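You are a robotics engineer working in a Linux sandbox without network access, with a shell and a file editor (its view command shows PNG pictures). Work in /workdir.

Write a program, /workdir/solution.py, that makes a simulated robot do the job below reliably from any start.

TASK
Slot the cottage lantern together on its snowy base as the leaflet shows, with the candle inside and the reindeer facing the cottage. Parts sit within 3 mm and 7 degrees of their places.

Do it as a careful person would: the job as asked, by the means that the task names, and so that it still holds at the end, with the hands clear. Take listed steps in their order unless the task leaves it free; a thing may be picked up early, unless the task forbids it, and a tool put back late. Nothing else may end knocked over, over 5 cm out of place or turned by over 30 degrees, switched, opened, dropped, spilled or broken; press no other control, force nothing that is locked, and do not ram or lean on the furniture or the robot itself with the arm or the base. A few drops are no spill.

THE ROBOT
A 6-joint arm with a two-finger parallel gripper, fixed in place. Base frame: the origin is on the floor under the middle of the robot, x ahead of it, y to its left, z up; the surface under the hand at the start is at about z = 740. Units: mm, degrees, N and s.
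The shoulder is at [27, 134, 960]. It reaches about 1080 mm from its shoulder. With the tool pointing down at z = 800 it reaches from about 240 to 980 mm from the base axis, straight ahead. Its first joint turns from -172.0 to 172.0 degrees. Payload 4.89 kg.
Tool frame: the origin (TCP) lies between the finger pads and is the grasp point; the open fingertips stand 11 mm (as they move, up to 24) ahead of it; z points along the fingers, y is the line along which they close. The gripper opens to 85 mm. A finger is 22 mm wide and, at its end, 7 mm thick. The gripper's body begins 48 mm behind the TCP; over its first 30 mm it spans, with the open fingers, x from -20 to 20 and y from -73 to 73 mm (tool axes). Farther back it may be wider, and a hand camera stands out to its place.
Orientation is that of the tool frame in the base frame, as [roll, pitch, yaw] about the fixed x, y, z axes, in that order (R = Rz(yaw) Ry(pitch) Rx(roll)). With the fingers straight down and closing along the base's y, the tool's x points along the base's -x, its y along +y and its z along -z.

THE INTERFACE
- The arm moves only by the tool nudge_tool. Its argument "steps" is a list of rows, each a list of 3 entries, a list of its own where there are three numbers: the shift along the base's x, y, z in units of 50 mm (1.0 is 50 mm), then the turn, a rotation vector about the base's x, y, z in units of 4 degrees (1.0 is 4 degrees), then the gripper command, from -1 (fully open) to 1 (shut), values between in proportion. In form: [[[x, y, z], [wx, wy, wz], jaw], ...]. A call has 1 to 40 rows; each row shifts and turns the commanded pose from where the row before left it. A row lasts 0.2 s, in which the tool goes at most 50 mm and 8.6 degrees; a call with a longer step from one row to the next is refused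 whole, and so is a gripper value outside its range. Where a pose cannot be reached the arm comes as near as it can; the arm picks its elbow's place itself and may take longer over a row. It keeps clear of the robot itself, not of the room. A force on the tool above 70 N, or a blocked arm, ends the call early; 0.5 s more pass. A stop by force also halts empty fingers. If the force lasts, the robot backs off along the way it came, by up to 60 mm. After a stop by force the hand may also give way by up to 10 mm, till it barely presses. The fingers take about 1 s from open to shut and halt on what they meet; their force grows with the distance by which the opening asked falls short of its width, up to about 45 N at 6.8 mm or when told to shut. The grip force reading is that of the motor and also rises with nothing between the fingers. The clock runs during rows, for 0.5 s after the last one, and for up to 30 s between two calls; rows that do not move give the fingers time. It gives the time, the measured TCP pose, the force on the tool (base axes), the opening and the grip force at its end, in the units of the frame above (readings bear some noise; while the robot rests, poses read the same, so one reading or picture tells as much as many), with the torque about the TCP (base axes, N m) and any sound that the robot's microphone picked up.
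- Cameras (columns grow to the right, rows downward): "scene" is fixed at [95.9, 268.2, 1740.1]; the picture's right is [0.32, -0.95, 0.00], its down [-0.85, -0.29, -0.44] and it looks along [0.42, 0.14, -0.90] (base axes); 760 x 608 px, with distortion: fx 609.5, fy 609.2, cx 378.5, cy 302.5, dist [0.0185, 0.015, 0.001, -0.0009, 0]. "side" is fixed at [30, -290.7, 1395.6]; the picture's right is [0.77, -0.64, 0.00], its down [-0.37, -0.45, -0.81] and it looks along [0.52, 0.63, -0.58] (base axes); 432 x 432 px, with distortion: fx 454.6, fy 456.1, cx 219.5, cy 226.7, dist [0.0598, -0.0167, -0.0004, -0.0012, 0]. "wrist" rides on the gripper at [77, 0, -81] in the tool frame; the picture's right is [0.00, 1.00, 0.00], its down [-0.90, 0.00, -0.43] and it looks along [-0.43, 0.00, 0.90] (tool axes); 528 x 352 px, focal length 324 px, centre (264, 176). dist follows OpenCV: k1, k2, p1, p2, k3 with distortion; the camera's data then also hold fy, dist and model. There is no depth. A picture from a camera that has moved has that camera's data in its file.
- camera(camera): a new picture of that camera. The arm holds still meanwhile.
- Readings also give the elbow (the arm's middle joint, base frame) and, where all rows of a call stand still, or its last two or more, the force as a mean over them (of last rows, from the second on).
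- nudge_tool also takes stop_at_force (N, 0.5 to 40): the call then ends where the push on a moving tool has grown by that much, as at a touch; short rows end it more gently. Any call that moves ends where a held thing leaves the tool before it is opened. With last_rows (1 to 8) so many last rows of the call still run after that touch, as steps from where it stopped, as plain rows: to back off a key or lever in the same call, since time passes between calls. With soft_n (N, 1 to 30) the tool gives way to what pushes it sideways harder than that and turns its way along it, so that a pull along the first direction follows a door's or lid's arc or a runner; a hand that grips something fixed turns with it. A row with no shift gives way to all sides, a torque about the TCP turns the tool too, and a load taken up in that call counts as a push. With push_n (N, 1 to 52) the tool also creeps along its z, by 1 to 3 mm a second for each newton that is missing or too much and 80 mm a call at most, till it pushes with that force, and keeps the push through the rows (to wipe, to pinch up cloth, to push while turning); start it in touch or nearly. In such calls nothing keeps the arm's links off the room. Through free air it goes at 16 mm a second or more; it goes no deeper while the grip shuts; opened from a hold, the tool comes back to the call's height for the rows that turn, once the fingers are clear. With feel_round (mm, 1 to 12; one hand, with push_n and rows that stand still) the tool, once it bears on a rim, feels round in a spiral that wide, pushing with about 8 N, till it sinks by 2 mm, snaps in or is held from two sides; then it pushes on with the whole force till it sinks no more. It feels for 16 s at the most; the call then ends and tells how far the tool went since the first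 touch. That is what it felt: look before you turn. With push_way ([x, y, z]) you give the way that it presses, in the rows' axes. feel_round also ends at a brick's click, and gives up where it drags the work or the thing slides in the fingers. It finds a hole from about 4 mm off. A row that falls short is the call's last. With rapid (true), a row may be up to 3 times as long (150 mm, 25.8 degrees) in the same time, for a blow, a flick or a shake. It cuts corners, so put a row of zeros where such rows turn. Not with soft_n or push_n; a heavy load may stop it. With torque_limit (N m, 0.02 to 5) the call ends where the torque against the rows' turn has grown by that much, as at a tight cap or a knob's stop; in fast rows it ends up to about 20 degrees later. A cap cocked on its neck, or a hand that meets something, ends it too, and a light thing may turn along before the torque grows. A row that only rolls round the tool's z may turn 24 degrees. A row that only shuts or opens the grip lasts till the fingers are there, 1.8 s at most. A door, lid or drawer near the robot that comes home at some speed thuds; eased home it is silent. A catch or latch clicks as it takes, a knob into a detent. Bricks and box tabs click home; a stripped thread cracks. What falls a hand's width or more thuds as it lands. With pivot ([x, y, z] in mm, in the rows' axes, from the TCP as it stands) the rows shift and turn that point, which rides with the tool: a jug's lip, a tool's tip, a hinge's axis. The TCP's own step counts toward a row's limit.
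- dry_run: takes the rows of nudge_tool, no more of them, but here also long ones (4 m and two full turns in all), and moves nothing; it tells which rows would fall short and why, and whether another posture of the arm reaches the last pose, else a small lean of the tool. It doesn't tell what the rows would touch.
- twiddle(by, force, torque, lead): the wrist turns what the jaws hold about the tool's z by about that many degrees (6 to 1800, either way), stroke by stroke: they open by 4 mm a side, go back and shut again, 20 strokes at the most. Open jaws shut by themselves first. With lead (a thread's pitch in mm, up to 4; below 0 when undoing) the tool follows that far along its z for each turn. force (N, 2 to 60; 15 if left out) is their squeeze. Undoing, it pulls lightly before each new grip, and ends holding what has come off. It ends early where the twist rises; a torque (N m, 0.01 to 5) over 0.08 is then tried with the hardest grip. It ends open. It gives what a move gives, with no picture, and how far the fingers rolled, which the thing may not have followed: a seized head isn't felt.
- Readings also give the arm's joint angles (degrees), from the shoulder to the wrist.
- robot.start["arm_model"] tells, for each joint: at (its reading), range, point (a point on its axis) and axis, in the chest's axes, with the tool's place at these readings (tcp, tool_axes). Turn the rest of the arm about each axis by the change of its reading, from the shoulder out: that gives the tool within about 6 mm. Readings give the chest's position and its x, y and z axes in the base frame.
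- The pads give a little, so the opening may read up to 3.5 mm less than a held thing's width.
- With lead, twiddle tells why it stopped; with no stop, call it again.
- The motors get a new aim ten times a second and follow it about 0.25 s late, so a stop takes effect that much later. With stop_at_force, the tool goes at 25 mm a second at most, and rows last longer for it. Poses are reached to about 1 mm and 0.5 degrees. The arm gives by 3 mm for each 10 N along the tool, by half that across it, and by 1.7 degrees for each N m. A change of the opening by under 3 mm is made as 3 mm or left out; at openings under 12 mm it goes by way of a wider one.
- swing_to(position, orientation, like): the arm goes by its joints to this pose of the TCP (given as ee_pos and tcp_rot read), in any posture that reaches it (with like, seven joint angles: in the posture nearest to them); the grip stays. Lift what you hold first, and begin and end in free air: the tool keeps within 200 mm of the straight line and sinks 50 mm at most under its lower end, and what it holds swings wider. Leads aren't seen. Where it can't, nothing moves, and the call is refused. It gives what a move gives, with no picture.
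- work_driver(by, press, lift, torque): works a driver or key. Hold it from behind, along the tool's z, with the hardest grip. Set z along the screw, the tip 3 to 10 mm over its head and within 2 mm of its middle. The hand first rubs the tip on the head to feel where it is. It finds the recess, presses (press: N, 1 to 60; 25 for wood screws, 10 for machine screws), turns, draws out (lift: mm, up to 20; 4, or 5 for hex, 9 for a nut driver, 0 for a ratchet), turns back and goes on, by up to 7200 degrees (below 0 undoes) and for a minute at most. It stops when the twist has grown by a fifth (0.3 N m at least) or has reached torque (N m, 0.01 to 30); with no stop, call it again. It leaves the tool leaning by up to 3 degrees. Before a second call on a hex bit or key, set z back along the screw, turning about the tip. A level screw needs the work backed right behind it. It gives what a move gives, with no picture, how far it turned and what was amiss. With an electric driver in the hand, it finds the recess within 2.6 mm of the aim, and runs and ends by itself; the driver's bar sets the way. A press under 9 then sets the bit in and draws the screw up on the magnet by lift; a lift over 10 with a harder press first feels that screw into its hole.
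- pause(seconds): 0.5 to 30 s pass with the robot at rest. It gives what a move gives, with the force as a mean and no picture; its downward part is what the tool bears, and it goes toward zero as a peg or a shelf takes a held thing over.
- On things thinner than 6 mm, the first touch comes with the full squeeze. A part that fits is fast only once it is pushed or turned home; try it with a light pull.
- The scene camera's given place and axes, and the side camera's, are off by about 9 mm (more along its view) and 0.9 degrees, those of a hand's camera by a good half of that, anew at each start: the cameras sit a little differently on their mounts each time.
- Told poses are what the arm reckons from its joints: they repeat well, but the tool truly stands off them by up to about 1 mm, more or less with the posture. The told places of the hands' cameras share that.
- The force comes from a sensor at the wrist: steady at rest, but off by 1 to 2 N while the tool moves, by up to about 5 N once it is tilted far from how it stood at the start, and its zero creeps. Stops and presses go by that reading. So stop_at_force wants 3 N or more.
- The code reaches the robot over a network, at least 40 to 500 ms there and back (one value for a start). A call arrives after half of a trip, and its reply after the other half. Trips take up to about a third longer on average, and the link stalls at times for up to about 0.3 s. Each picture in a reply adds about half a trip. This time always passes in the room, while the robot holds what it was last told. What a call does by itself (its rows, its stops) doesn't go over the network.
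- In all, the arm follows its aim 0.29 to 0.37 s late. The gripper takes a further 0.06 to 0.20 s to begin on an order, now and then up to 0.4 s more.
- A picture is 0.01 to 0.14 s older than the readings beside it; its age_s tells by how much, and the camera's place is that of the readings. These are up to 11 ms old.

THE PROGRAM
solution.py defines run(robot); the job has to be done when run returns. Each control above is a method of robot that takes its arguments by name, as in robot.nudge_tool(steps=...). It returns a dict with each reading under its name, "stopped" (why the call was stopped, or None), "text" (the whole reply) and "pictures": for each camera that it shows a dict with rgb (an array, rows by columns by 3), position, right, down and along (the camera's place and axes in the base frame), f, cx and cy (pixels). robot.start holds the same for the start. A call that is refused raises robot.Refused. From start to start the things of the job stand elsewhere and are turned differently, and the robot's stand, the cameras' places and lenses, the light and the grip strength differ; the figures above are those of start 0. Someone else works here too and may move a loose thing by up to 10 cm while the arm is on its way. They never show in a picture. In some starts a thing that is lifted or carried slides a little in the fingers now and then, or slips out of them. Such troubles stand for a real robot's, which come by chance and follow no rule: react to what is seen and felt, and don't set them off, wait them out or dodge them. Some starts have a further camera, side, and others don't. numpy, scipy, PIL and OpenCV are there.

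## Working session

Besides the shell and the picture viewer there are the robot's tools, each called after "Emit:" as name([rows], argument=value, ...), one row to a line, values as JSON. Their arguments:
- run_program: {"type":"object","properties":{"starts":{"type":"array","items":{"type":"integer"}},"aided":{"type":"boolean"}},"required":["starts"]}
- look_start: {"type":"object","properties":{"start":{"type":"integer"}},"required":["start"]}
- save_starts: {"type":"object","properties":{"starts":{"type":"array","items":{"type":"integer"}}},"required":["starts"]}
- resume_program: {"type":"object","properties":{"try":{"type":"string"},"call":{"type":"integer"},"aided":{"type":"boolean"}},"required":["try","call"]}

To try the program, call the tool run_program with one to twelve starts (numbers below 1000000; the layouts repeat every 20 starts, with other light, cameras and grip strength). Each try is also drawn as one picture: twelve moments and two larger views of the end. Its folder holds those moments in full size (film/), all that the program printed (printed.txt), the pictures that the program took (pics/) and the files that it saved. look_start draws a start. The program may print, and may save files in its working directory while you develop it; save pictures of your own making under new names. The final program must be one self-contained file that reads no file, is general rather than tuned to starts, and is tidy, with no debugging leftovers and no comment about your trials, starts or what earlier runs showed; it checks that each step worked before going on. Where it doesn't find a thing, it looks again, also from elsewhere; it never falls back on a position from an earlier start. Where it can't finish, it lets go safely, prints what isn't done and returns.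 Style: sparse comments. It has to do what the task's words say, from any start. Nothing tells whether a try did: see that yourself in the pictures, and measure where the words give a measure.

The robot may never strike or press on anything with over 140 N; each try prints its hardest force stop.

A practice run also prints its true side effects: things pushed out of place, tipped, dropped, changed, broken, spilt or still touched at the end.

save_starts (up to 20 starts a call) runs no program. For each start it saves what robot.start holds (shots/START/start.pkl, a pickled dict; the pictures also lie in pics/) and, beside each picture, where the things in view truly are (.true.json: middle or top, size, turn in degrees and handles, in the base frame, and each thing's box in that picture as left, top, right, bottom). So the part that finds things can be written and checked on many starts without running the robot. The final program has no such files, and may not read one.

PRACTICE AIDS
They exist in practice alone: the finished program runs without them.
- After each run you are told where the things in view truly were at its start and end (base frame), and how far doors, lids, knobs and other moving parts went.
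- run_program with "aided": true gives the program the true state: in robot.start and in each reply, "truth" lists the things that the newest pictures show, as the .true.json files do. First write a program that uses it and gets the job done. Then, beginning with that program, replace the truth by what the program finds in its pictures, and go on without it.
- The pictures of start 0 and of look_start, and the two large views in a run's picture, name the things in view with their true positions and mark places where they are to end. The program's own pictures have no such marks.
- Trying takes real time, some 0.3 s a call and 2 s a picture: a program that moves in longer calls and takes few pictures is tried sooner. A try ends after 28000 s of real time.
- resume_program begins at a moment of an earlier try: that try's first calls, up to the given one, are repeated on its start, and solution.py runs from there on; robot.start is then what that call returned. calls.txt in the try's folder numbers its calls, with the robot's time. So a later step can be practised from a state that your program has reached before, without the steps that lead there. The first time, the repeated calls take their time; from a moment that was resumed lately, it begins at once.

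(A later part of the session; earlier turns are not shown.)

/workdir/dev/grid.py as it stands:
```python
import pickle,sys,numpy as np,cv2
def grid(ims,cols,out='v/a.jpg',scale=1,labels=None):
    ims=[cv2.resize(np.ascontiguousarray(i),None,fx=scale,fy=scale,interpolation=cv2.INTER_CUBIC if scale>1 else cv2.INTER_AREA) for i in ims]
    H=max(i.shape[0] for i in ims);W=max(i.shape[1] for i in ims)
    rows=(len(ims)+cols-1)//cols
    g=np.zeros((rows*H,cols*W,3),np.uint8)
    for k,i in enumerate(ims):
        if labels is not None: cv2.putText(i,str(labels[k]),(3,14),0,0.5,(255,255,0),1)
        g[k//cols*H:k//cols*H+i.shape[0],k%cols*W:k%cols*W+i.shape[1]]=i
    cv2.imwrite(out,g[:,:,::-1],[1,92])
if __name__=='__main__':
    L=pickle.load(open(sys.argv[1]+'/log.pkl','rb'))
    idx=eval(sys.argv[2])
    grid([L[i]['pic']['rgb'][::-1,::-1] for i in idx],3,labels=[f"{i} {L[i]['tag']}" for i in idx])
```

```bash
cd /workdir && cat > dev/core.py <<'EOF'
import numpy as np
import cv2
from scipy import ndimage
from scipy.spatial.transform import Rotation

EX, EY, EZ = np.eye(3)
DOWN = np.diag([-1.0, 1.0, -1.0])


# ---------------------------------------------------------------- geometry

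def unit(v):
    v = np.asarray(v, float)
    return v / np.linalg.norm(v, axis=-1, keepdims=True)


def rot(w):
    """Rotation matrix of a rotation vector in degrees."""
    return cv2.Rodrigues(np.radians(np.asarray(w, float)))[0]


def rotvec(R):
    return np.degrees(Rotation.from_matrix(R[:3, :3]).as_rotvec())


def pose(p=(0, 0, 0), R=np.eye(3)):
    T = np.eye(4)
    T[:3, :3], T[:3, 3] = R, p
    return T


def inv(T):
    return pose(-T[:3, :3].T @ T[:3, 3], T[:3, :3].T)


def apply(T, P):
    return np.asarray(P, float) @ T[:3, :3].T + T[:3, 3]


def shifted(T, d):
    return pose(T[:3, 3] + d, T[:3, :3])


def twist(x):
    return pose(x[:3], rot(x[3:6]))


def heading(a):
    return np.array([np.cos(np.radians(a)), np.sin(np.radians(a)), 0.0])


def yaw_of(T):
    return np.degrees(np.arctan2(T[1, 0], T[0, 0]))


def wrap(a):
    return (a + 180.0) % 360.0 - 180.0


def swing_of(z, start=-EZ):
    """Shortest rotation vector from start to the direction z."""
    axis = np.cross(start, z)
    s = np.linalg.norm(axis)
    return axis / max(s, 1e-9) * np.degrees(np.arctan2(s, start @ z))


# ---------------------------------------------------------------- the arm

class Kinematics:
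    def __init__(self, start):
        m = start["arm_model"]
        self.joints = [i for i, a in enumerate(m["axis"]) if np.linalg.norm(a) > 0.5]
        chest = pose(start["chest position"], np.array(start["chest axes"], float).T)
        self.zero = np.array(m["at"], float)[self.joints]
        self.range = np.array(m["range"], float)[self.joints]
        self.points = apply(chest, np.array(m["point"], float)[self.joints])
        self.axes = unit(np.array(m["axis"], float)[self.joints]) @ chest[:3, :3].T
        self.tool = chest @ pose(m["tcp"], np.array(m["tool_axes"], float).T)

    def forward(self, q):
        T, points, axes = np.eye(4), [], []
        for p, a, d in zip(self.points, self.axes, q - self.zero):
            points.append(apply(T, p))
            axes.append(T[:3, :3] @ a)
            R = rot(a * d)
            T = T @ pose(p - R @ p, R)
        return T @ self.tool, np.array(points), np.array(axes)

    def solve(self, goal):
        """Joint angles for a tool pose in the elbow-up posture, or None."""
        q = self.zero.copy()
        reach = goal[:3, 3] - self.points[0]
        home = self.tool[:3, 3] - self.points[0]
        q[0] += wrap(np.degrees(np.arctan2(reach[1], reach[0]) - np.arctan2(home[1], home[0])))
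        q[5] += wrap(q[0] - self.zero[0] - spin_of(goal) + spin_of(self.tool))
        for _ in range(40):
            T, points, axes = self.forward(q)
            e = np.r_[goal[:3, 3] - T[:3, 3], 4 * rotvec(goal[:3, :3] @ T[:3, :3].T)]
            if np.abs(e).max() < 0.3:
                q[5] = wrap(q[5])
                return q
            J = np.r_[np.radians(np.cross(axes, T[:3, 3] - points)).T, 4 * axes.T]
            step = np.linalg.solve(J.T @ J + 0.02 * np.eye(6), J.T @ e)
            q = q + step * min(1.0, 20.0 / np.abs(step).max())
            q[2] = max(q[2], 3.0)
        return None

    def ease(self, goal):
        """Degrees by which a pose stays inside the arm's limits; below 0 it is out of reach."""
        q = self.solve(goal)
        if q is None:
            return -99.0
        room = np.minimum(q - self.range[:, 0], self.range[:, 1] - q)
        return min(room.min() - 4, q[2] - 18, q[4] - 25, 155 - q[4])


def spin_of(T):
    return yaw_of(rot(-swing_of(T[:3, 2])) @ T[:3, :3] @ DOWN)


class Arm:
    def __init__(self, robot):
        self.robot = robot
        self.kin = Kinematics(robot.start)
        self.jaw = -1.0
        self.read(robot.start)
        self.aim = self.T.copy()

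    def read(self, reply):
        self.reply = reply
        R = Rotation.from_euler("xyz", reply["tcp_rot"], degrees=True).as_matrix()
        self.T = pose(reply["ee_pos"], R)
        self.q = np.array(reply["joint angles"], float)[self.kin.joints]
        self.force = np.array(reply["force"], float)
        self.width = float(reply["width"])
        self.stopped = reply["stopped"]
        return reply

    def rows(self, goals, step, turn):
        """Rows along straight legs; the hand spins the way that its last joint allows."""
        rows, T, q = [], self.aim, self.q
        for goal in goals:
            spin = wrap(spin_of(goal) - spin_of(T))
            end = self.kin.solve(goal) if abs(spin) > 3 else None
            if end is not None:
                needed = (end[0] - q[0]) - (end[5] - q[5])
                spin += 360 * round((needed - spin) / 360)
                q = end
            s0, s1 = swing_of(T[:3, 2]), swing_of(goal[:3, 2])
            shift = goal[:3, 3] - T[:3, 3]
            n = int(np.ceil(max(1, np.linalg.norm(shift) / step,
                                (abs(spin) + np.linalg.norm(s1 - s0)) / turn)))
            R, spin0 = T[:3, :3], spin_of(T)
            for k in np.arange(1, n + 1) / n:
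                nxt = rot(s0 + k * (s1 - s0)) @ rot(EZ * (spin0 + k * spin)) @ DOWN
                rows.append([(shift / n / 50).tolist(), (rotvec(nxt @ R.T) / 4).tolist(), self.jaw])
                R = nxt
            T = goal
        return rows

    def move(self, *goals, step=40.0, turn=8.0, rest=0, **options):
        """Goes through the goals; False if something stopped the arm."""
        rows = self.rows(goals, step, turn) + [[[0, 0, 0], [0, 0, 0], self.jaw]] * rest
        for i in range(0, len(rows), 40):
            self.read(self.robot.nudge_tool(steps=rows[i:i + 40], **options))
            if self.stopped:
                self.aim = self.T.copy()
                return False
        self.aim = goals[-1].copy()
        return True

    def grip(self, opening):
        self.jaw = float(np.clip(1 - opening / 42.5, -1, 1))
        self.read(self.robot.nudge_tool(steps=[[[0, 0, 0], [0, 0, 0], self.jaw]]))
        return self.width
EOF
cat > dev/dbg.py <<'EOF'
import pickle
np.set_printoptions(precision=2,suppress=True,linewidth=200)
LOG=[]
CAM0=pose([77,0,-81.3],np.array([[0,1,0],[-0.9022,0,-0.4314],[-0.4314,0,0.9022]]).T)
def snap(a,tag,cam='wrist'):
    d=a.robot.camera(camera=cam); pic=d['pictures'][cam]
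    LOG.append(dict(tag=tag,pic=pic,T=a.T.copy(),truth=d.get('truth'),width=a.width,q=a.q))
    pickle.dump(LOG,open('log.pkl','wb'))
    return d
def lookpose(at,dist,az,el):
    h=heading(az); z=np.cos(np.radians(el))*h-np.sin(np.radians(el))*EZ
    x=np.cross(EZ,h); y=np.cross(z,x)
    return pose(np.array(at,float)-dist*z,np.array([x,y,z]).T)@inv(CAM0)
def err(a,T=None):
    T=a.aim if T is None else T
    return np.r_[a.T[:3,3]-T[:3,3],rotvec(a.T[:3,:3]@T[:3,:3].T)]
def goto(a,T,z=930):
    p=a.aim[:3,3]; gs=[]
    if p[2]<z: gs.append(pose([p[0],p[1],z],a.aim[:3,:3]))
    if T[2,3]<z: gs.append(pose([T[0,3],T[1,3],z],T[:3,:3]))
    ok=a.move(*gs,T)
    if not ok: print('STOP',a.stopped)
EOF
cat > dev/e5.py <<'EOF'
def run(robot):
    a=Arm(robot)
    a.move(pose([480,300,1050],DOWN))
    items=[('door',[565,549,849],-97,105,22),('wall',[513,555,802],-97,59,20),('tfir',[594,120,831],-96,87,45),('pfir',[585,33,835],-96,92,30),('deer',[576,-52,822],-96,78,45),('fence',[520,90,784],-96,40,18),('window',[580,678,849],-97,105,22)]
    spots=[[400,-190],[520,-190],[640,-190],[400,-310],[520,-310],[640,-310],[420,235]]
    for (name,top,yaw,h,deep),spot in zip(items,spots):
        a.grip(25)
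        G=pose(np.array(top)+[0,0,24-deep],rot(EZ*(yaw+180))@DOWN)
        goto(a,G); snap(a,name+' pre')
        a.grip(0); print(name,'closed',a.width,a.force,err(a),a.reply['gripper_force'])
        a.move(shifted(G,[0,0,5]),step=3); print(' lift',a.force,err(a))
        a.move(shifted(G,[0,0,40]),step=10); print(' lift',a.force,err(a),a.width)
        snap(a,name+' held')
        L=h-deep+24
        R=rot([0,-55,0])@rot(EZ*90)@DOWN
        foot=np.array([spot[0]+h/2,spot[1],746.])
        P=pose(foot-R[:,2]*L,R)
        if h<60: R=rot([0,-40,0])@rot(EZ*90)@DOWN; P=pose(foot-R[:,2]*L,R)
        goto(a,P); print(' put',err(a),a.force)
        a.grip(30)
        a.move(shifted(P,-R[:,2]*60))
        a.grip(85)
        goto(a,lookpose([spot[0],spot[1],744],260,0,75))
        d=snap(a,name+' lying')
        t=min(d['truth'],key=lambda t:np.hypot(t['centre'][0]-spot[0],t['centre'][1]-spot[1])); print(t)
        c=np.array(t['centre'])+[0,0,2]
        for az,el,dd in [(0,90,150),(90,90,150),(0,55,150),(90,55,150)]:
            T=lookpose(c+heading(az)*10,dd,az,el); a.move(T,rest=1); snap(a,name+' flat')
EOF
cat dev/core.py dev/dbg.py dev/e5.py > solution.py; python3 - <<'EOF'
import pickle
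exec(open('/workdir/dev/core.py').read()+open('/workdir/dev/dbg.py').read())
s=pickle.load(open('/workdir/shots/0/start.pkl','rb'))
k=Kinematics(s)
L=pickle.load(open('/workdir/runs/004_start0/log.pkl','rb'))
import time; t=time.time()
for l in L[::6]: print(k.solve(pose(l['p'],l['R'])), l['q'])
print(time.time()-t)
for spot in [[400,-190],[640,-310],[420,235]]:
    R=rot([0,-55,0])@rot(EZ*90)@DOWN; foot=np.array([spot[0]+50,spot[1],746.]); P=pose(foot-R[:,2]*107,R); print(P[:3,3],R[:,2],k.solve(P))
EOF
```

```text
[ 27.96  17.35 105.64 122.78  89.61  35.96] None
[ 33.35  17.83 117.01 145.75  99.3   40.35] None
[ 17.81  33.19  98.07 107.57  78.95  23.4 ] None
[ 43.77  32.73  96.21 130.94  80.51 -76.28] None
[56.58 76.09  3.51 60.87 97.16 13.39] None
[  54.67   56.56   38.47   84.59   92.57 -175.4 ] None
[ 36.54  37.94  73.7  111.79  90.28 -46.56] None
[ -20.7    14.48  116.78  131.25   90.   -104.9 ] None
0.011532068252563477
[ 362.35 -190.    807.37] [ 0.82  0.   -0.57] [-99.5   24.   170.79 181.54  36.09 163.75]
[ 602.35 -310.    807.37] [ 0.82  0.   -0.57] [ -58.84   42.81  126.3   205.57   45.5  -133.48]
[382.35 235.   807.37] [ 0.82  0.   -0.57] [ 31.88  51.63 153.64 255.76 115.64 -70.37]
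```

```bash
cd /workdir && python3 - <<'EOF'
import pickle
exec(open('/workdir/dev/core.py').read()+open('/workdir/dev/dbg.py').read())
s=pickle.load(open('/workdir/shots/0/start.pkl','rb'))
p=s['pictures']['scene']
for u,v in [(32,377),(226,66),(450,520),(750,600),(755,250)]:
    d=p['along']+(u-p['cx'])/p['f']*p['right']+(v-p['cy'])/p['f']*p['down']; print(p['position']+d*(740-p['position'][2])/d[2])
k=Kinematics(s)
for spot in [[420,-180],[700,-180],[420,235]]:
    R=rot([0,55,0])@rot(EZ*90)@DOWN; foot=np.array([spot[0]-50,spot[1],746.]); P=pose(foot-R[:,2]*107,R); print(P[:3,3],R[:,2],k.solve(P))
EOF
sed -i 's/rot(\[0,-55,0\])/rot([0,55,0])/; s/rot(\[0,-40,0\])/rot([0,40,0])/; s/spot\[0\]+h\/2/spot[0]-h\/2/; s/^    spots=.*/    spots=[[400,-175],[530,-180],[660,-180],[710,-50],[420,235],[520,240],[410,40]]/; s/,(.window.,\[580,678,849\],-97,105,22)//' dev/e5.py; cat dev/core.py dev/dbg.py dev/e5.py > solution.py
```

```text
[235.51 946.66 740.  ]
[1017.41  944.41  740.  ]
[241.33 199.98 740.  ]
[ 275.4  -249.39  740.  ]
[ 899.63 -219.19  740.  ]
[ 457.65 -180.    807.37] [-0.82  0.   -0.57] [ -29.24   38.02   95.64   82.4   113.59 -107.8 ]
[ 737.65 -180.    807.37] [-0.82  0.   -0.57] None
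[457.65 235.   807.37] [-0.82  0.   -0.57] [  9.45  40.01  91.11  76.48  82.28 -84.55]
```

```bash
cd /workdir && sed -i 's/^    spots=.*/    spots=[[420,235],[530,240],[570,-185],[450,-180],[340,-170],[340,-50]]/' dev/e5.py; cat dev/core.py dev/dbg.py dev/e5.py > solution.py
```

```text
(no output)
```

Emit:
run_program(starts=[0], aided=true)

```text
start 0: the program ran to its end; ended at 220 s after 127 calls; force stops 0; side effects: none; picture: runs/007_start0/film.png
truly, at the start (base frame, mm): snowy base middle [521.0, 375.0, 748.0], turned -8.0 degrees; battery candle middle [424.0, -18.0, 781.0], turned -146.0 degrees; door gable middle [565.0, 549.0, 796.0], turned -97.0 degrees; window gable middle [580.0, 678.0, 796.0], turned -97.0 degrees; side wall middle [529.0, 684.0, 772.0], turned -97.0 degrees; side wall middle [513.0, 555.0, 772.0], turned -97.0 degrees; dormer roof middle [424.0, 715.0, 766.0], turned -86.0 degrees; chimney roof middle [400.0, 578.0, 772.0], turned 158.0 degrees; tabbed fir half middle [594.0, 120.0, 787.0], turned -96.0 degrees; pointed fir half middle [585.0, 33.0, 789.0], turned -96.0 degrees; reindeer middle [576.0, -52.0, 783.0], turned -96.0 degrees; picket fence middle [520.0, 90.0, 764.0], turned -96.0 degrees; picket fence middle [510.0, -10.0, 764.0], turned -96.0 degrees; cottage lantern leaflet middle [791.0, 323.0, 873.0], turned -85.0 degrees; garden board middle [515.0, 40.0, 747.0], turned -96.0 degrees
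truly, at the end (base frame, mm): snowy base middle [521.0, 375.0, 748.0], turned -8.0 degrees; battery candle middle [424.0, -18.0, 781.0], turned -146.0 degrees; door gable middle [415.0, 236.0, 742.0], turned -91.0 degrees; window gable middle [580.0, 678.0, 796.0], turned -97.0 degrees; side wall middle [529.0, 684.0, 772.0], turned -97.0 degrees; side wall middle [512.0, 555.0, 773.0], turned -97.0 degrees; dormer roof middle [424.0, 715.0, 766.0], turned -86.0 degrees; chimney roof middle [400.0, 578.0, 772.0], turned 158.0 degrees; tabbed fir half middle [572.0, -185.0, 742.0], turned -90.0 degrees; pointed fir half middle [450.0, -180.0, 742.0], turned -90.0 degrees; reindeer middle [337.0, -169.0, 742.0], turned -89.0 degrees; picket fence middle [335.0, -51.0, 742.0], turned -91.0 degrees; picket fence middle [511.0, -10.0, 764.0], turned -96.0 degrees; garden board middle [516.0, 40.0, 747.0], turned -96.0 degrees
door closed 3.8 [-0.1  0.3  0.7] [-0.3  -0.3   0.1  -0.01 -0.1  -0.1 ] 40.3
 lift [0.1 0.1 0.1] [-0.4  -0.7   0.1  -0.01 -0.1  -0.1 ]
 lift [0.  0.2 0.1] [-0.4  -0.5   0.4  -0.01 -0.1  -0.1 ] 3.8
 put [-0.35 -0.7  -0.17 -0.   -0.1  -0.1 ] [-0.9  0.1  2.1]
{'name': 'door gable', 'centre': [415.0, 236.0, 742.0], 'size': [100.0, 4.0, 105.0], 'yaw': -91.0, 'tilt': 90, 'foot_top_z': [740.0, 744.0]}
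wall closed 3.8 [-0.4 -0.1  0.2] [ 0.8 -0.9  0.9  0.   0.   0.3] 41.3
 lift [ 0.1  0.2 -0.1] [ 0.6 -0.8  0.6  0.   0.   0.3]
 lift [-0.1 -0.1  0.4] [0. 0. 0. 0. 0. 0.] 0.0
 put [-0.4  -0.1   0.04  0.    0.1   0.  ] [-0.8  0.1  1.8]
{'name': 'door gable', 'centre': [415.0, 236.0, 742.0], 'size': [100.0, 4.0, 105.0], 'yaw': -91.0, 'tilt': 90, 'foot_top_z': [740.0, 744.0]}
tfir closed 3.8 [0.6 0.3 0.8] [ 0.4   0.2   0.4   0.19 -0.12 -0.1 ] 41.4
 lift [0.3 0.3 0.5] [ 0.2   0.2   0.4   0.2  -0.02 -0.1 ]
 lift [-0.2  0.2 -0.2] [ 0.3   0.2   0.6   0.2  -0.02 -0.1 ] 3.8
 put [ 0.04  0.5   1.14  0.2  -0.    0.  ] [-1.2  0.4  2. ]
{'name': 'tabbed fir half', 'centre': [572.0, -185.0, 742.0], 'size': [56.0, 4.0, 87.0], 'yaw': -90.0, 'tilt': 90, 'foot_top_z': [740.0, 744.0]}
pfir closed 3.8 [0.5 0.2 0.5] [-0.2  -0.2   0.6   0.18 -0.22 -0.  ] 41.7
 lift [0.3 0.3 0.6] [-0.1  -0.1   1.    0.18 -0.22 -0.  ]
 lift [0.  0.  0.2] [ 0.    0.1   1.    0.18 -0.22 -0.  ] 3.8
 put [ 0.55  0.2   0.97  0.   -0.3   0.  ] [-1.4  0.3  2. ]
{'name': 'pointed fir half', 'centre': [450.0, -180.0, 742.0], 'size': [56.0, 4.0, 92.0], 'yaw': -90.0, 'tilt': 90, 'foot_top_z': [740.0, 744.0]}
deer closed 3.8 [-0.2  0.6  0.5] [ 0.6  -0.6   1.    0.01  0.1   0.2 ] 41.1
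 lift [-0.2  0.1  0.4] [ 0.8 -0.3  1.4  0.   0.   0.2]
 lift [0.1 0.1 0.2] [ 0.8 -0.5  1.2  0.   0.   0.2] 3.8
 put [ 0.91 -0.7   1.41 -0.1   0.   -0.1 ] [-1.6  0.3  2. ]
{'name': 'reindeer', 'centre': [337.0, -169.0, 742.0], 'size': [46.0, 4.0, 78.0], 'yaw': -89.0, 'tilt': 90, 'foot_top_z': [740.0, 744.0]}
fence closed 3.8 [-2.1  0.5  0.8] [ 1.2  -2.6   2.3   0.47  0.55 -1.2 ] 40.8
 lift [-2.1  0.4 -0.7] [ 2.   -2.6   1.1   0.47  0.55 -1.2 ]
 lift [0.3 0.3 0.2] [ 2.3  -2.4   2.8   0.43  0.25 -1.2 ] 3.8
 put [ 2.83 -2.4   2.66 -0.7   0.31 -1.1 ] [-0.8  0.2  1.8]
{'name': 'picket fence', 'centre': [335.0, -51.0, 742.0], 'size': [47.0, 4.0, 40.0], 'yaw': -91.0, 'tilt': 90, 'foot_top_z': [740.0, 744.0]}
```

```bash
cd /workdir && python3 - <<'EOF'
import pickle,sys
sys.path.insert(0,'dev')
from grid import grid
L=pickle.load(open('runs/007_start0/log.pkl','rb'))
print([(i,l['tag']) for i,l in enumerate(L) if 'flat' not in l['tag']])
idx=[3,5,6,17,24,31,38,1,15]
grid([L[i]['pic']['rgb'][::-1,::-1] for i in idx],3,labels=[f"{i} {L[i]['tag']}" for i in idx])
EOF
```

```text
[(0, 'door pre'), (1, 'door held'), (2, 'door lying'), (7, 'wall pre'), (8, 'wall held'), (9, 'wall lying'), (14, 'tfir pre'), (15, 'tfir held'), (16, 'tfir lying'), (21, 'pfir pre'), (22, 'pfir held'), (23, 'pfir lying'), (28, 'deer pre'), (29, 'deer held'), (30, 'deer lying'), (35, 'fence pre'), (36, 'fence held'), (37, 'fence lying')]
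```

View /workdir/v/a.jpg

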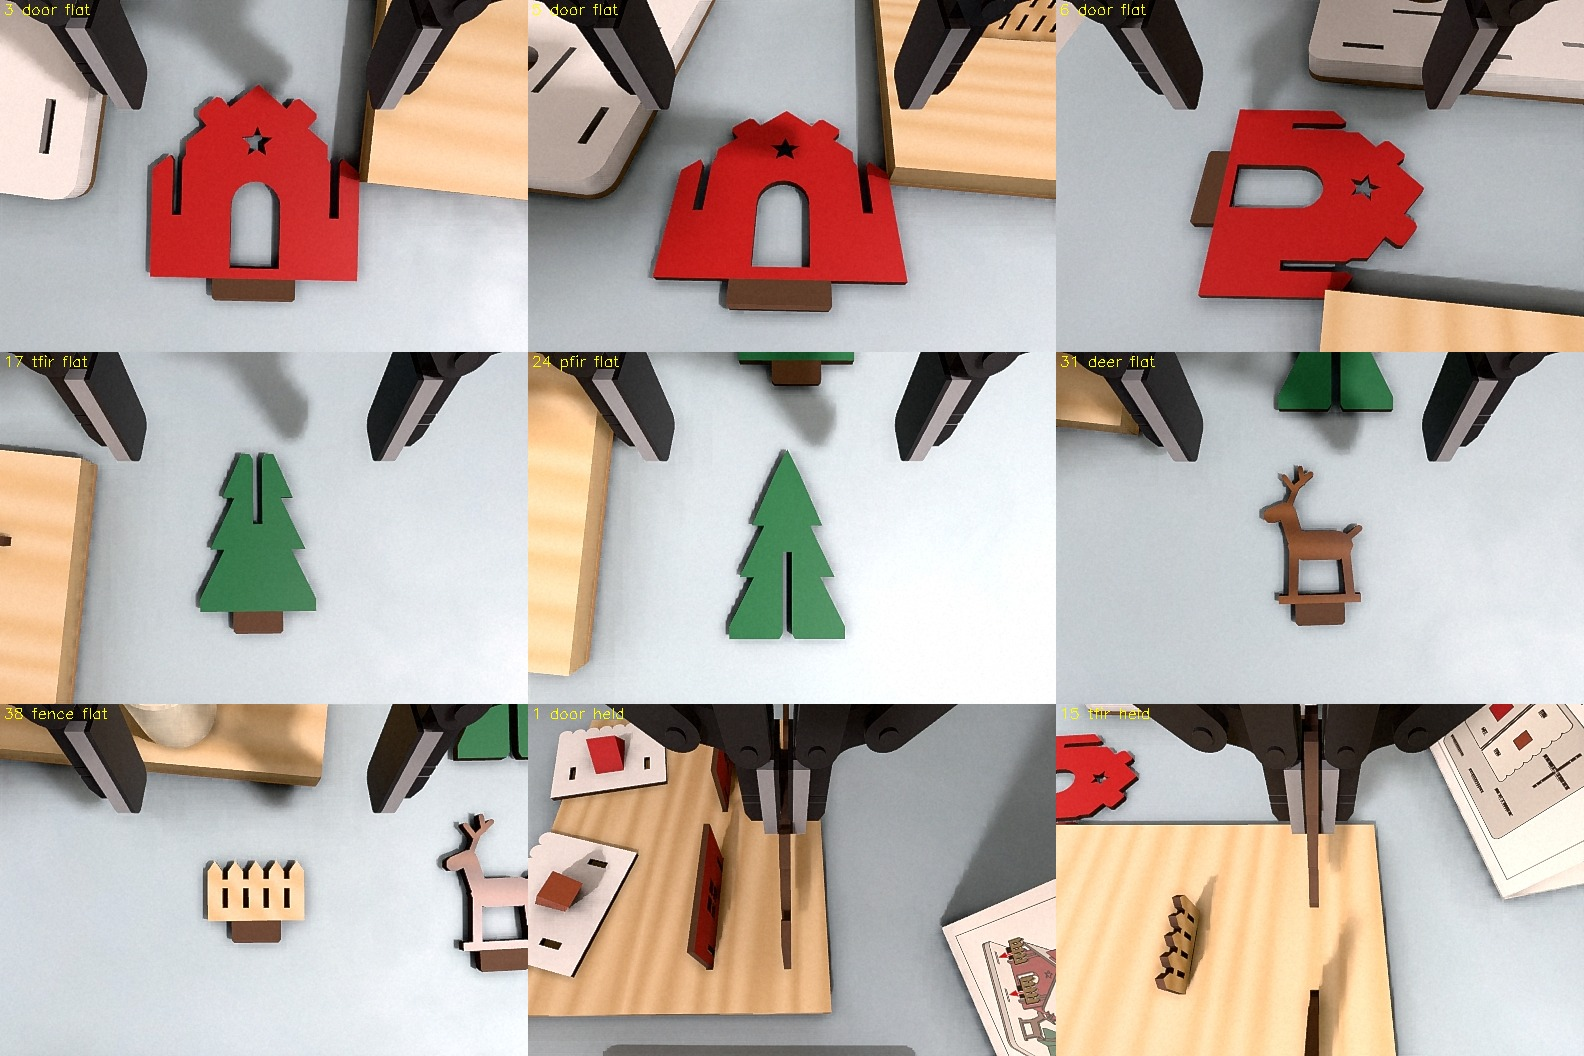

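```bash
cd /workdir && python3 - <<'EOF'
import pickle,sys,numpy as np
sys.path.insert(0,'dev')
from grid import grid
L=pickle.load(open('runs/007_start0/log.pkl','rb'))
def c(i,x,y,w=66,h=50): return (255*(L[i]['pic']['rgb'][::-1,::-1][y:y+h,x:x+w]/255.)**0.6).astype(np.uint8)
grid([c(3,250,265),c(5,250,270),c(6,120,195),c(24,228,5),c(24,228,250),c(17,225,90)],3,scale=8)
EOF
```

```text
(no output)
```

View /workdir/v/a.jpg

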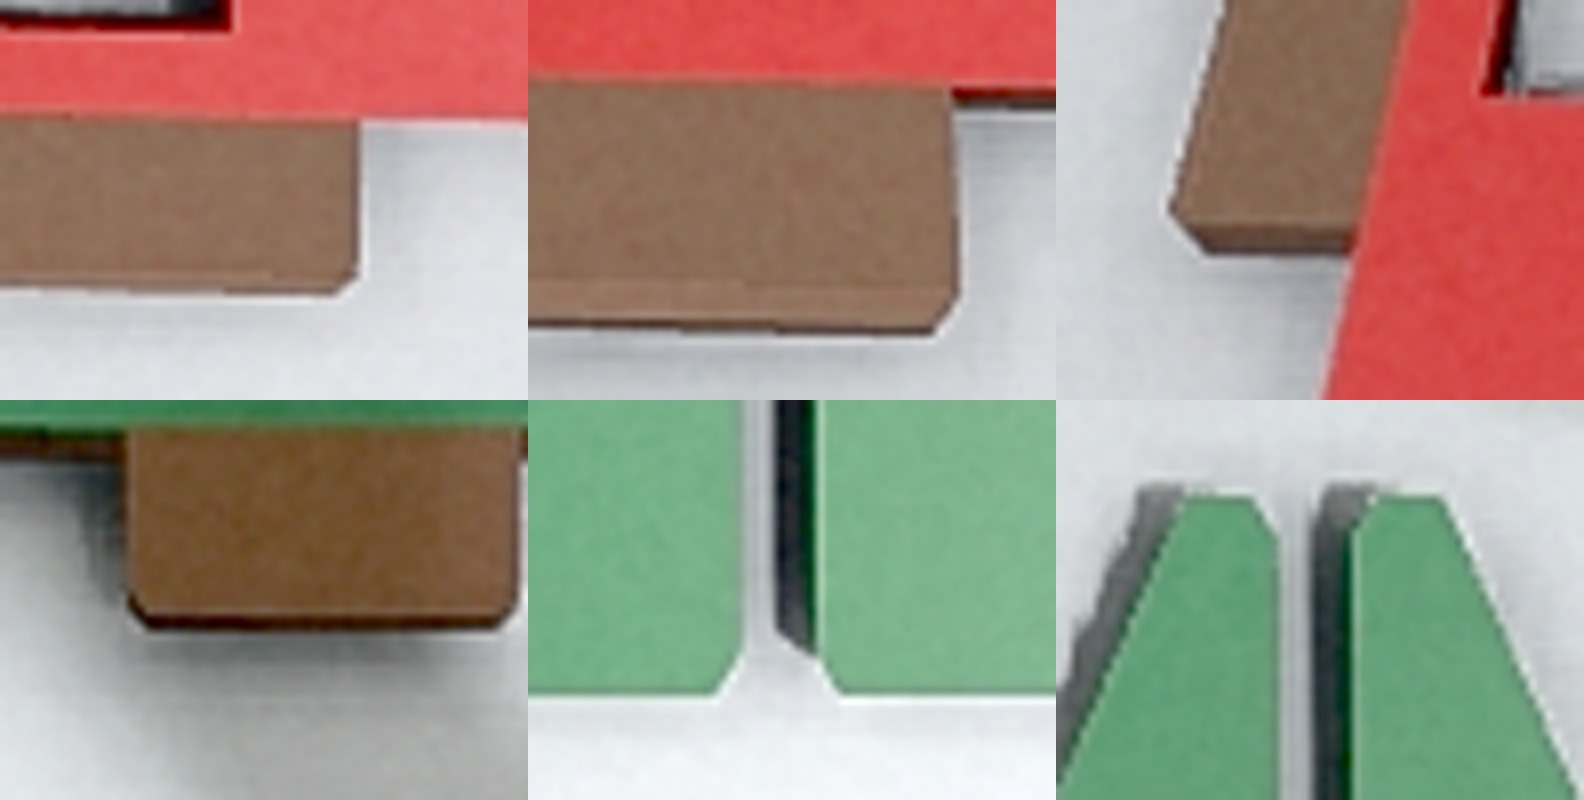

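```bash
cd /workdir && cat > dev/an2.py <<'EOF'
import pickle,sys
exec(open('/workdir/dev/core.py').read()+open('/workdir/dev/dbg.py').read())
from scipy.optimize import least_squares
def campose(pic):
    R=np.array([pic['right'],pic['down'],pic['along']]).T; u,_,v=np.linalg.svd(R); return pose(pic['position'],u@v)
def proj(C,P,f=323.7):
    Q=apply(inv(C),P); return Q[...,:2]/Q[...,2:]*f+[263.5,175.5]
def find(img,uv,n,reach):
    s=np.arange(-reach-1.5,reach+1.51,0.25); t=n[:,::-1]*[1,-1]
    pr=0
    for k in (-1,0,1):
        q=(uv[:,None]+s[None,:,None]*n[:,None]+k*t[:,None]).astype(np.float32)
        pr=pr+cv2.remap(img,q[...,0],q[...,1],cv2.INTER_CUBIC,borderMode=cv2.BORDER_REPLICATE)/3
    pr=pr.mean(2) if pr.ndim==3 else pr
    g=-ndimage.gaussian_filter1d(pr,2.0,axis=1,order=1)*4
    g=g[:,5:-5]; s=s[5:-5]
    pk=(g[:,1:-1]>g[:,:-2])&(g[:,1:-1]>=g[:,2:])&(g[:,1:-1]>np.maximum(6,0.25*g.max(1,keepdims=True)))
    i=pk.argmax(1)+1; r=np.arange(len(i)); a,b,c=g[r,i-1],g[r,i],g[r,i+1]
    return s[i]+0.25*0.5*(a-c)/np.minimum(a-2*b+c,-1e-6),pk.any(1)
def basemodel(m):
    P=[];N=[];tag=[]
    def rect(x,y,l,w,sgn,ends,tg):
        for s in (-1,1):
            for u in np.linspace(-1,1,int(abs(l)//3) if 0 else ends[0]): P.append([x+u*(l/2-ends[2]),y+s*w/2,0]);N.append([0,s*sgn,0]);tag.append(tg)
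            for u in np.linspace(-1,1,ends[1]): P.append([x+s*l/2,y+u*(w/2-ends[2]),0]);N.append([s*sgn,0,0]);tag.append(tg)
    rect(0,0,m[0],m[1],1,(30,20,12),0)
    for k in range(6): rect(m[2+2*k],m[3+2*k],m[14+(k>1)],m[16],-1,(8,2,1.6),1+k)
    for a in range(0,360,10): P.append([m[17],m[18],0]+heading(a)*m[19]);N.append(-heading(a));tag.append(7)
    return np.array(P),np.array(N,float),np.array(tag)
if __name__=='__main__':
    L=[l for l in pickle.load(open('runs/004_start0/log.pkl','rb')) if l['tag'].startswith('base')]
    m0=np.array([200,140,-32,49,-32,-15,66,27,61,-37,4,-55,-68,-55,40.4,24.4,4.4,-32,17,18.4])
    B0=pose([521,375,756],rot(EZ*-8))
    imgs=[l['pic']['rgb'].astype(np.float32) for l in L]; C=[campose(l['pic']) for l in L]
    nv=len(L)
    def un(x): return m0+x[:20],B0@twist(x[20:26]),twist(x[26:32]),323.7+x[32],x[33],x[34:].reshape(-1,6)
    x=np.zeros(34+6*nv)
    for it,reach in enumerate([14,14,10,6,4,3,2.5,2]):
        m,B,M,f,bias,V=un(x); P,N,tag=basemodel(m); obs=[]
        for i in range(nv):
            Ci=C[i]@M@twist(V[i]); uv=proj(Ci,apply(B,P),f); t=proj(Ci,apply(B,P+0.1*np.cross(EZ,N)),f)-uv; n=unit(t[:,::-1]*[1,-1]); n*=np.sign(((proj(Ci,apply(B,P+0.1*N),f)-uv)*n).sum(1))[:,None]
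            d,ok=find(imgs[i],uv,n,reach); ok&=(uv[:,0]>5)&(uv[:,0]<523)&(uv[:,1]>5)&(uv[:,1]<347)&~((uv[:,1]>235)&(abs(uv[:,0]-264)>100))
            obs.append((ok,n[ok],(uv+n*d[:,None])[ok]))
        def res(x,split=False):
            m,B,M,f,bias,V=un(x); P=apply(B,basemodel(m)[0]); r=[]
            for i,(ok,n,q) in enumerate(obs): r.append(((proj(C[i]@M@twist(V[i]),P[ok],f)-q)*n).sum(1)-bias)
            if split: return r
            r=np.concatenate(r); c=reach/8; r=np.sign(r)*c*np.sqrt(np.log1p((r/c)**2))/0.5
            return np.r_[r,x[:20]/(0.01 if it<3 else 5),x[26:32]/[5,5,5,.5,.5,.5],x[32]/(0.01 if it<4 else 3),(V/[.2,.2,.2,.04,.04,.04]).ravel()]
        x=least_squares(res,x,max_nfev=12).x
        r=np.concatenate(res(x,True)); print(reach,len(r),np.median(abs(r)))
    m,B,M,f,bias,V=un(x); print(m,'\nB',B[:3,3],rotvec(B),'mount',x[26:32],f,bias); print(V)
    pickle.dump((M,f),open('dev/mount0.pkl','wb'))
EOF
python3 dev/an2.py
```

```text
14 2568 0.4277721211291677
14 2793 0.40206784476773977
10 2795 0.39882742600369625
6 2794 0.08935356405730582
4 2799 0.09009580139216133
3 2798 0.09007803585922644
2.5 2798 0.08982001101188777
2 2799 0.09002927229771414
[204.   144.02 -32.    50.01 -32.   -14.03  67.03  28.    62.02 -38.06   3.98 -56.08 -70.02 -56.07  40.59  24.57   4.54 -32.    18.01  18.68] 
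B [521.49 374.93 756.4 ] [ 0.01 -0.03 -7.55] mount [-1.99 -2.75 -5.96 -0.11 -0.36  0.08] 323.51396213974186 -0.20012533516511463
[[ 0.03  0.05  0.26 -0.01  0.01 -0.01]
 [-0.07 -0.07 -0.03  0.02 -0.01 -0.01]
 [-0.09  0.01 -0.    0.   -0.02  0.02]
 [ 0.01 -0.08  0.08  0.01  0.   -0.  ]
 [ 0.05  0.12 -0.12 -0.02  0.    0.01]
 [-0.05 -0.04  0.03  0.01 -0.01  0.02]
 [-0.12 -0.09 -0.09  0.01 -0.02 -0.01]
 [ 0.14  0.03 -0.01 -0.01  0.02  0.01]
 [ 0.01  0.03 -0.1  -0.01 -0.01  0.  ]
 [-0.03 -0.05  0.05  0.   -0.   -0.01]
 [ 0.02 -0.01  0.06 -0.    0.   -0.  ]
 [ 0.03  0.16 -0.19 -0.01  0.01 -0.01]
 [ 0.06 -0.05  0.05  0.01  0.01 -0.  ]]
```

```bash
cd /workdir && cat > dev/an3.py <<'EOF'
import sys; sys.path.insert(0,'dev')
from an2 import *
from grid import grid
M,f=pickle.load(open('dev/mount0.pkl','rb'))
def ortho(pic,T,xr,yr,s=0.1):
    X,Y=np.meshgrid(np.arange(xr[0],xr[1],s),np.arange(yr[1],yr[0],-s))
    uv=proj(campose(pic)@M,apply(T,np.stack([X,Y,0*X],-1))).astype(np.float32)
    return cv2.remap(pic['rgb'],uv[...,0],uv[...,1],cv2.INTER_CUBIC)
def outline(im,mask,xr,yr,eps=3.5,s=0.1):
    cs,_=cv2.findContours(mask.astype(np.uint8),cv2.RETR_LIST,cv2.CHAIN_APPROX_NONE); out=[]
    for c in sorted(cs,key=cv2.contourArea,reverse=True):
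        if cv2.contourArea(c)<800: continue
        p=cv2.approxPolyDP(c,eps,True)[:,0]; out.append(np.c_[xr[0]+p[:,0]*s,yr[1]-p[:,1]*s])
    return out
def show(o): 
    for p in o: print('  ',' '.join(f'({x:.1f},{y:.1f})' for x,y in p))
if __name__=='__main__':
    L=pickle.load(open('runs/007_start0/log.pkl','rb')); ims=[]
    for name,i,c,h,w in [('door',3,(415,236),105,50),('tfir',17,(572,-185),87,28),('pfir',24,(450,-180),92,28),('deer',31,(337,-169),78,23),('fence',38,(335,-51),40,23.5)]:
        tab=0 if name=='pfir' else 11
        T=pose([c[0]-h/2+tab,c[1],744.4],rot(EZ*-90)); xr=(-w-6,w+6); yr=(-15,h-tab+4)
        for it in range(3):
            im=ortho(L[i]['pic'],T,xr,yr); a=cv2.GaussianBlur(im.astype(np.float32),(0,0),2); r,g,b=a[...,0],a[...,1],a[...,2]
            if name=='door': m=r-g>100
            elif name in('tfir','pfir'): m=(g-r>30)&(g>70)
            elif name=='deer': m=(r-b>25)&(r>60)
            else: m=(r-b>25)&(r>170)
            n,lab,st,_=cv2.connectedComponentsWithStats(m.astype(np.uint8)); m=lab==1+st[1:,4].argmax()
            if it==2: break
            X=xr[0]+np.arange(m.shape[1])*.1; low=yr[1]-(m.shape[0]-1-m[::-1].argmax(0))*.1
            if name=='deer': sel=m.any(0)&(abs(low)<2.5)&(abs(X)>13)&(abs(X)<18)
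            else: sel=m.any(0)&(abs(X)<w-4)&(abs(X)>6)
            k=np.polyfit(X[sel],low[sel],1); row=m[int((yr[1]-k[1]-(1.5 if name!='deer' else -5))/.1)]; xs=X[row]
            T=T@pose([(xs.min()+xs.max())/2,k[1],0],rot(EZ*np.degrees(np.arctan(k[0]))))
        print(name); show(outline(im,m,xr,yr)); ims.append(im)
    L=pickle.load(open('runs/004_start0/log.pkl','rb'))
    T=pose([513.3,555,743.4],rot(EZ*-97)@rot(EX*90))@pose([0,0,2]); xr=(-48,48); yr=(5,64)
    im=ortho(L[34]['pic'],T,xr,yr); a=im.astype(float); print('wall'); show(outline(im,(a[...,0]-a[...,1]>60)&(a[...,1]<40),xr,yr)); ims.append(im)
    grid(ims,3,scale=0.45)
EOF
python3 dev/an3.py
```

```text
door
   (-49.5,51.7) (-49.6,0.9) (-49.1,0.2) (19.0,-0.2) (49.5,0.5) (49.6,48.0) (44.4,49.9) (42.9,51.0) (42.5,52.8) (43.8,55.5) (42.3,57.1) (41.2,56.7) (40.3,48.8) (40.3,30.5) (39.7,29.8) (35.9,30.2) (35.7,56.0) (34.0,58.9) (33.9,64.7) (24.8,72.8) (24.9,73.9) (28.1,77.9) (28.2,79.7) (20.2,86.7) (17.8,86.3) (13.6,82.5) (0.8,92.6) (-0.2,92.8) (-13.4,82.6) (-14.4,82.9) (-17.8,86.4) (-20.0,86.8) (-27.8,80.5) (-28.0,77.8) (-24.8,73.2) (-33.9,64.7) (-34.0,59.2) (-35.6,55.4) (-36.0,30.0) (-39.5,29.8) (-40.2,30.8) (-40.2,56.0) (-41.5,58.0) (-42.7,57.6)
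   (-5.4,45.7) (-0.8,46.9) (2.6,46.7) (5.3,45.7) (9.0,42.8) (11.3,39.1) (12.1,34.9) (12.0,5.4) (11.4,4.9) (-11.3,4.9) (-11.9,5.6) (-11.9,36.5) (-9.6,42.1)
   (-0.1,72.8) (0.6,72.4) (2.6,68.7) (6.7,67.9) (3.7,64.6) (4.2,60.1) (0.7,61.7) (-0.7,61.6) (-3.9,60.1) (-3.7,64.5) (-6.7,67.6) (-6.2,68.3) (-2.1,69.0)
tfir
   (-7.0,75.7) (-8.6,73.4) (-16.3,55.7) (-15.7,54.8) (-11.6,54.7) (-11.0,54.0) (-21.4,33.1) (-22.2,30.4) (-21.6,29.9) (-16.5,29.8) (-16.1,29.1) (-27.6,6.6) (-27.7,0.6) (-26.7,-0.1) (-13.9,-0.3) (-11.3,0.2) (27.4,0.0) (27.9,0.9) (27.8,6.0) (16.7,28.7) (17.3,29.7) (22.0,29.8) (22.6,30.6) (11.8,53.7) (12.2,54.6) (16.3,54.7) (16.9,55.4) (8.4,75.0) (6.8,75.7) (4.4,75.6) (2.7,73.6) (2.6,42.3) (-1.5,41.9) (-2.0,42.4) (-1.8,72.8) (-3.4,75.5)
pfir
   (-0.1,90.8) (-6.9,78.2) (-16.5,56.1) (-16.0,54.9) (-11.6,54.8) (-11.2,54.3) (-20.7,35.0) (-22.3,30.4) (-19.2,29.7) (-16.5,29.9) (-16.2,29.5) (-27.9,6.4) (-27.8,0.9) (-27.0,0.1) (-4.6,-0.1) (-3.3,0.5) (-2.1,2.7) (-2.1,41.3) (-1.3,42.1) (2.0,42.1) (2.4,41.7) (2.3,3.2) (3.4,0.8) (4.9,0.0) (27.7,0.2) (28.1,2.7) (27.8,6.5) (16.6,29.2) (17.3,30.0) (22.2,30.1) (22.5,31.3) (11.7,53.8) (12.1,54.8) (16.2,55.0) (16.6,56.1) (6.0,80.4) (0.6,90.7)
deer
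   (-8.2,66.8) (-9.0,65.5) (-8.3,60.4) (-10.7,58.3) (-14.8,62.8) (-16.1,63.1) (-16.8,62.4) (-16.2,60.2) (-12.5,55.0) (-14.3,50.6) (-15.2,49.8) (-24.0,46.8) (-26.1,44.5) (-26.1,42.1) (-24.1,40.0) (-21.3,39.8) (-18.4,40.5) (-17.6,39.9) (-14.8,29.8) (-14.4,23.1) (-15.1,4.9) (-15.5,4.3) (-19.7,4.3) (-20.0,1.1) (-18.9,0.1) (-12.0,-0.4) (-11.8,-8.7) (-10.4,-10.2) (10.1,-10.4) (11.4,-9.6) (11.8,-8.5) (12.0,-0.5) (13.5,0.0) (19.3,0.0) (20.1,1.1) (19.9,3.8) (17.6,4.2) (16.8,6.8) (15.7,23.9) (17.0,27.5) (16.4,30.9) (21.1,34.8) (21.6,36.2) (20.8,37.3) (18.9,37.2) (14.2,33.5) (8.4,35.1) (-6.9,35.2) (-7.8,35.9) (-11.6,48.9) (-8.4,55.9) (-1.7,61.9) (-1.4,63.1) (-2.6,64.2) (-5.4,63.1) (-6.7,66.2)
   (-9.6,21.1) (-8.8,21.5) (9.2,20.7) (11.0,21.2) (12.6,4.5) (5.1,4.1) (-10.2,4.4) (-10.5,7.7)
fence
   (23.5,24.5) (20.9,28.3) (19.3,28.8) (16.4,24.0) (16.5,20.6) (13.9,20.3) (13.6,24.0) (11.1,28.2) (9.6,29.0) (6.5,24.3) (6.3,20.5) (3.9,20.3) (3.4,20.9) (3.5,24.2) (1.0,28.2) (-0.5,28.9) (-3.4,24.5) (-3.5,20.5) (-5.9,20.2) (-6.4,20.6) (-6.4,24.0) (-9.1,28.4) (-10.4,28.9) (-13.6,24.1) (-13.7,20.4) (-16.1,20.1) (-16.6,24.6) (-19.4,28.7) (-20.5,28.8) (-23.5,24.3) (-23.6,0.4) (-22.5,-0.1) (11.7,0.2) (12.3,-0.3) (23.1,0.1) (23.6,0.8)
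   (-6.2,16.1) (-3.5,15.7) (-3.4,7.6) (-3.9,6.2) (-6.5,6.6)
   (13.9,16.0) (16.5,15.6) (16.6,6.8) (16.2,6.1) (13.5,6.5)
   (3.9,16.1) (5.8,16.1) (6.4,15.6) (6.0,6.2) (3.5,6.6) (3.4,15.7)
   (-16.0,16.2) (-14.0,16.2) (-13.6,15.7) (-13.7,6.7) (-14.1,6.3) (-16.4,6.6) (-16.5,14.7)
wall
   (41.1,58.7) (-42.6,58.4) (-42.9,16.3) (-42.3,12.3) (-36.0,12.4) (-35.3,15.5) (-35.1,28.9) (-33.8,29.7) (-30.8,29.7) (-30.4,15.3) (-30.0,12.7) (-29.3,12.0) (1.2,11.9) (5.0,12.5) (28.2,12.0) (29.0,14.9) (28.9,29.4) (29.6,30.2) (32.3,30.1) (33.7,28.9) (33.7,16.6) (34.2,12.5) (35.4,11.9) (40.8,12.1) (41.3,17.5)
   (0.2,30.3) (0.7,30.7) (10.0,30.7) (10.2,20.8) (9.7,20.4) (0.8,20.5) (0.2,21.5)
   (0.6,42.6) (10.0,42.6) (10.0,32.7) (1.1,32.4) (0.6,32.8) (0.1,36.0) (0.1,41.8)
   (-11.0,30.6) (-2.1,30.6) (-1.6,30.2) (-1.6,21.6) (-2.2,20.5) (-10.9,20.3) (-11.5,20.7) (-11.6,29.6)
   (-11.1,42.7) (-1.6,42.3) (-1.7,33.2) (-2.2,32.5) (-9.6,32.4) (-11.5,32.9) (-11.6,41.4)
   (-34.4,64.0) (-34.4,61.7) (-33.8,61.1) (-9.5,61.2) (-8.9,61.8) (-8.9,64.0)
   (8.5,64.0) (8.5,61.9) (9.2,61.2) (33.6,61.2) (34.0,61.8) (34.0,64.0)
```

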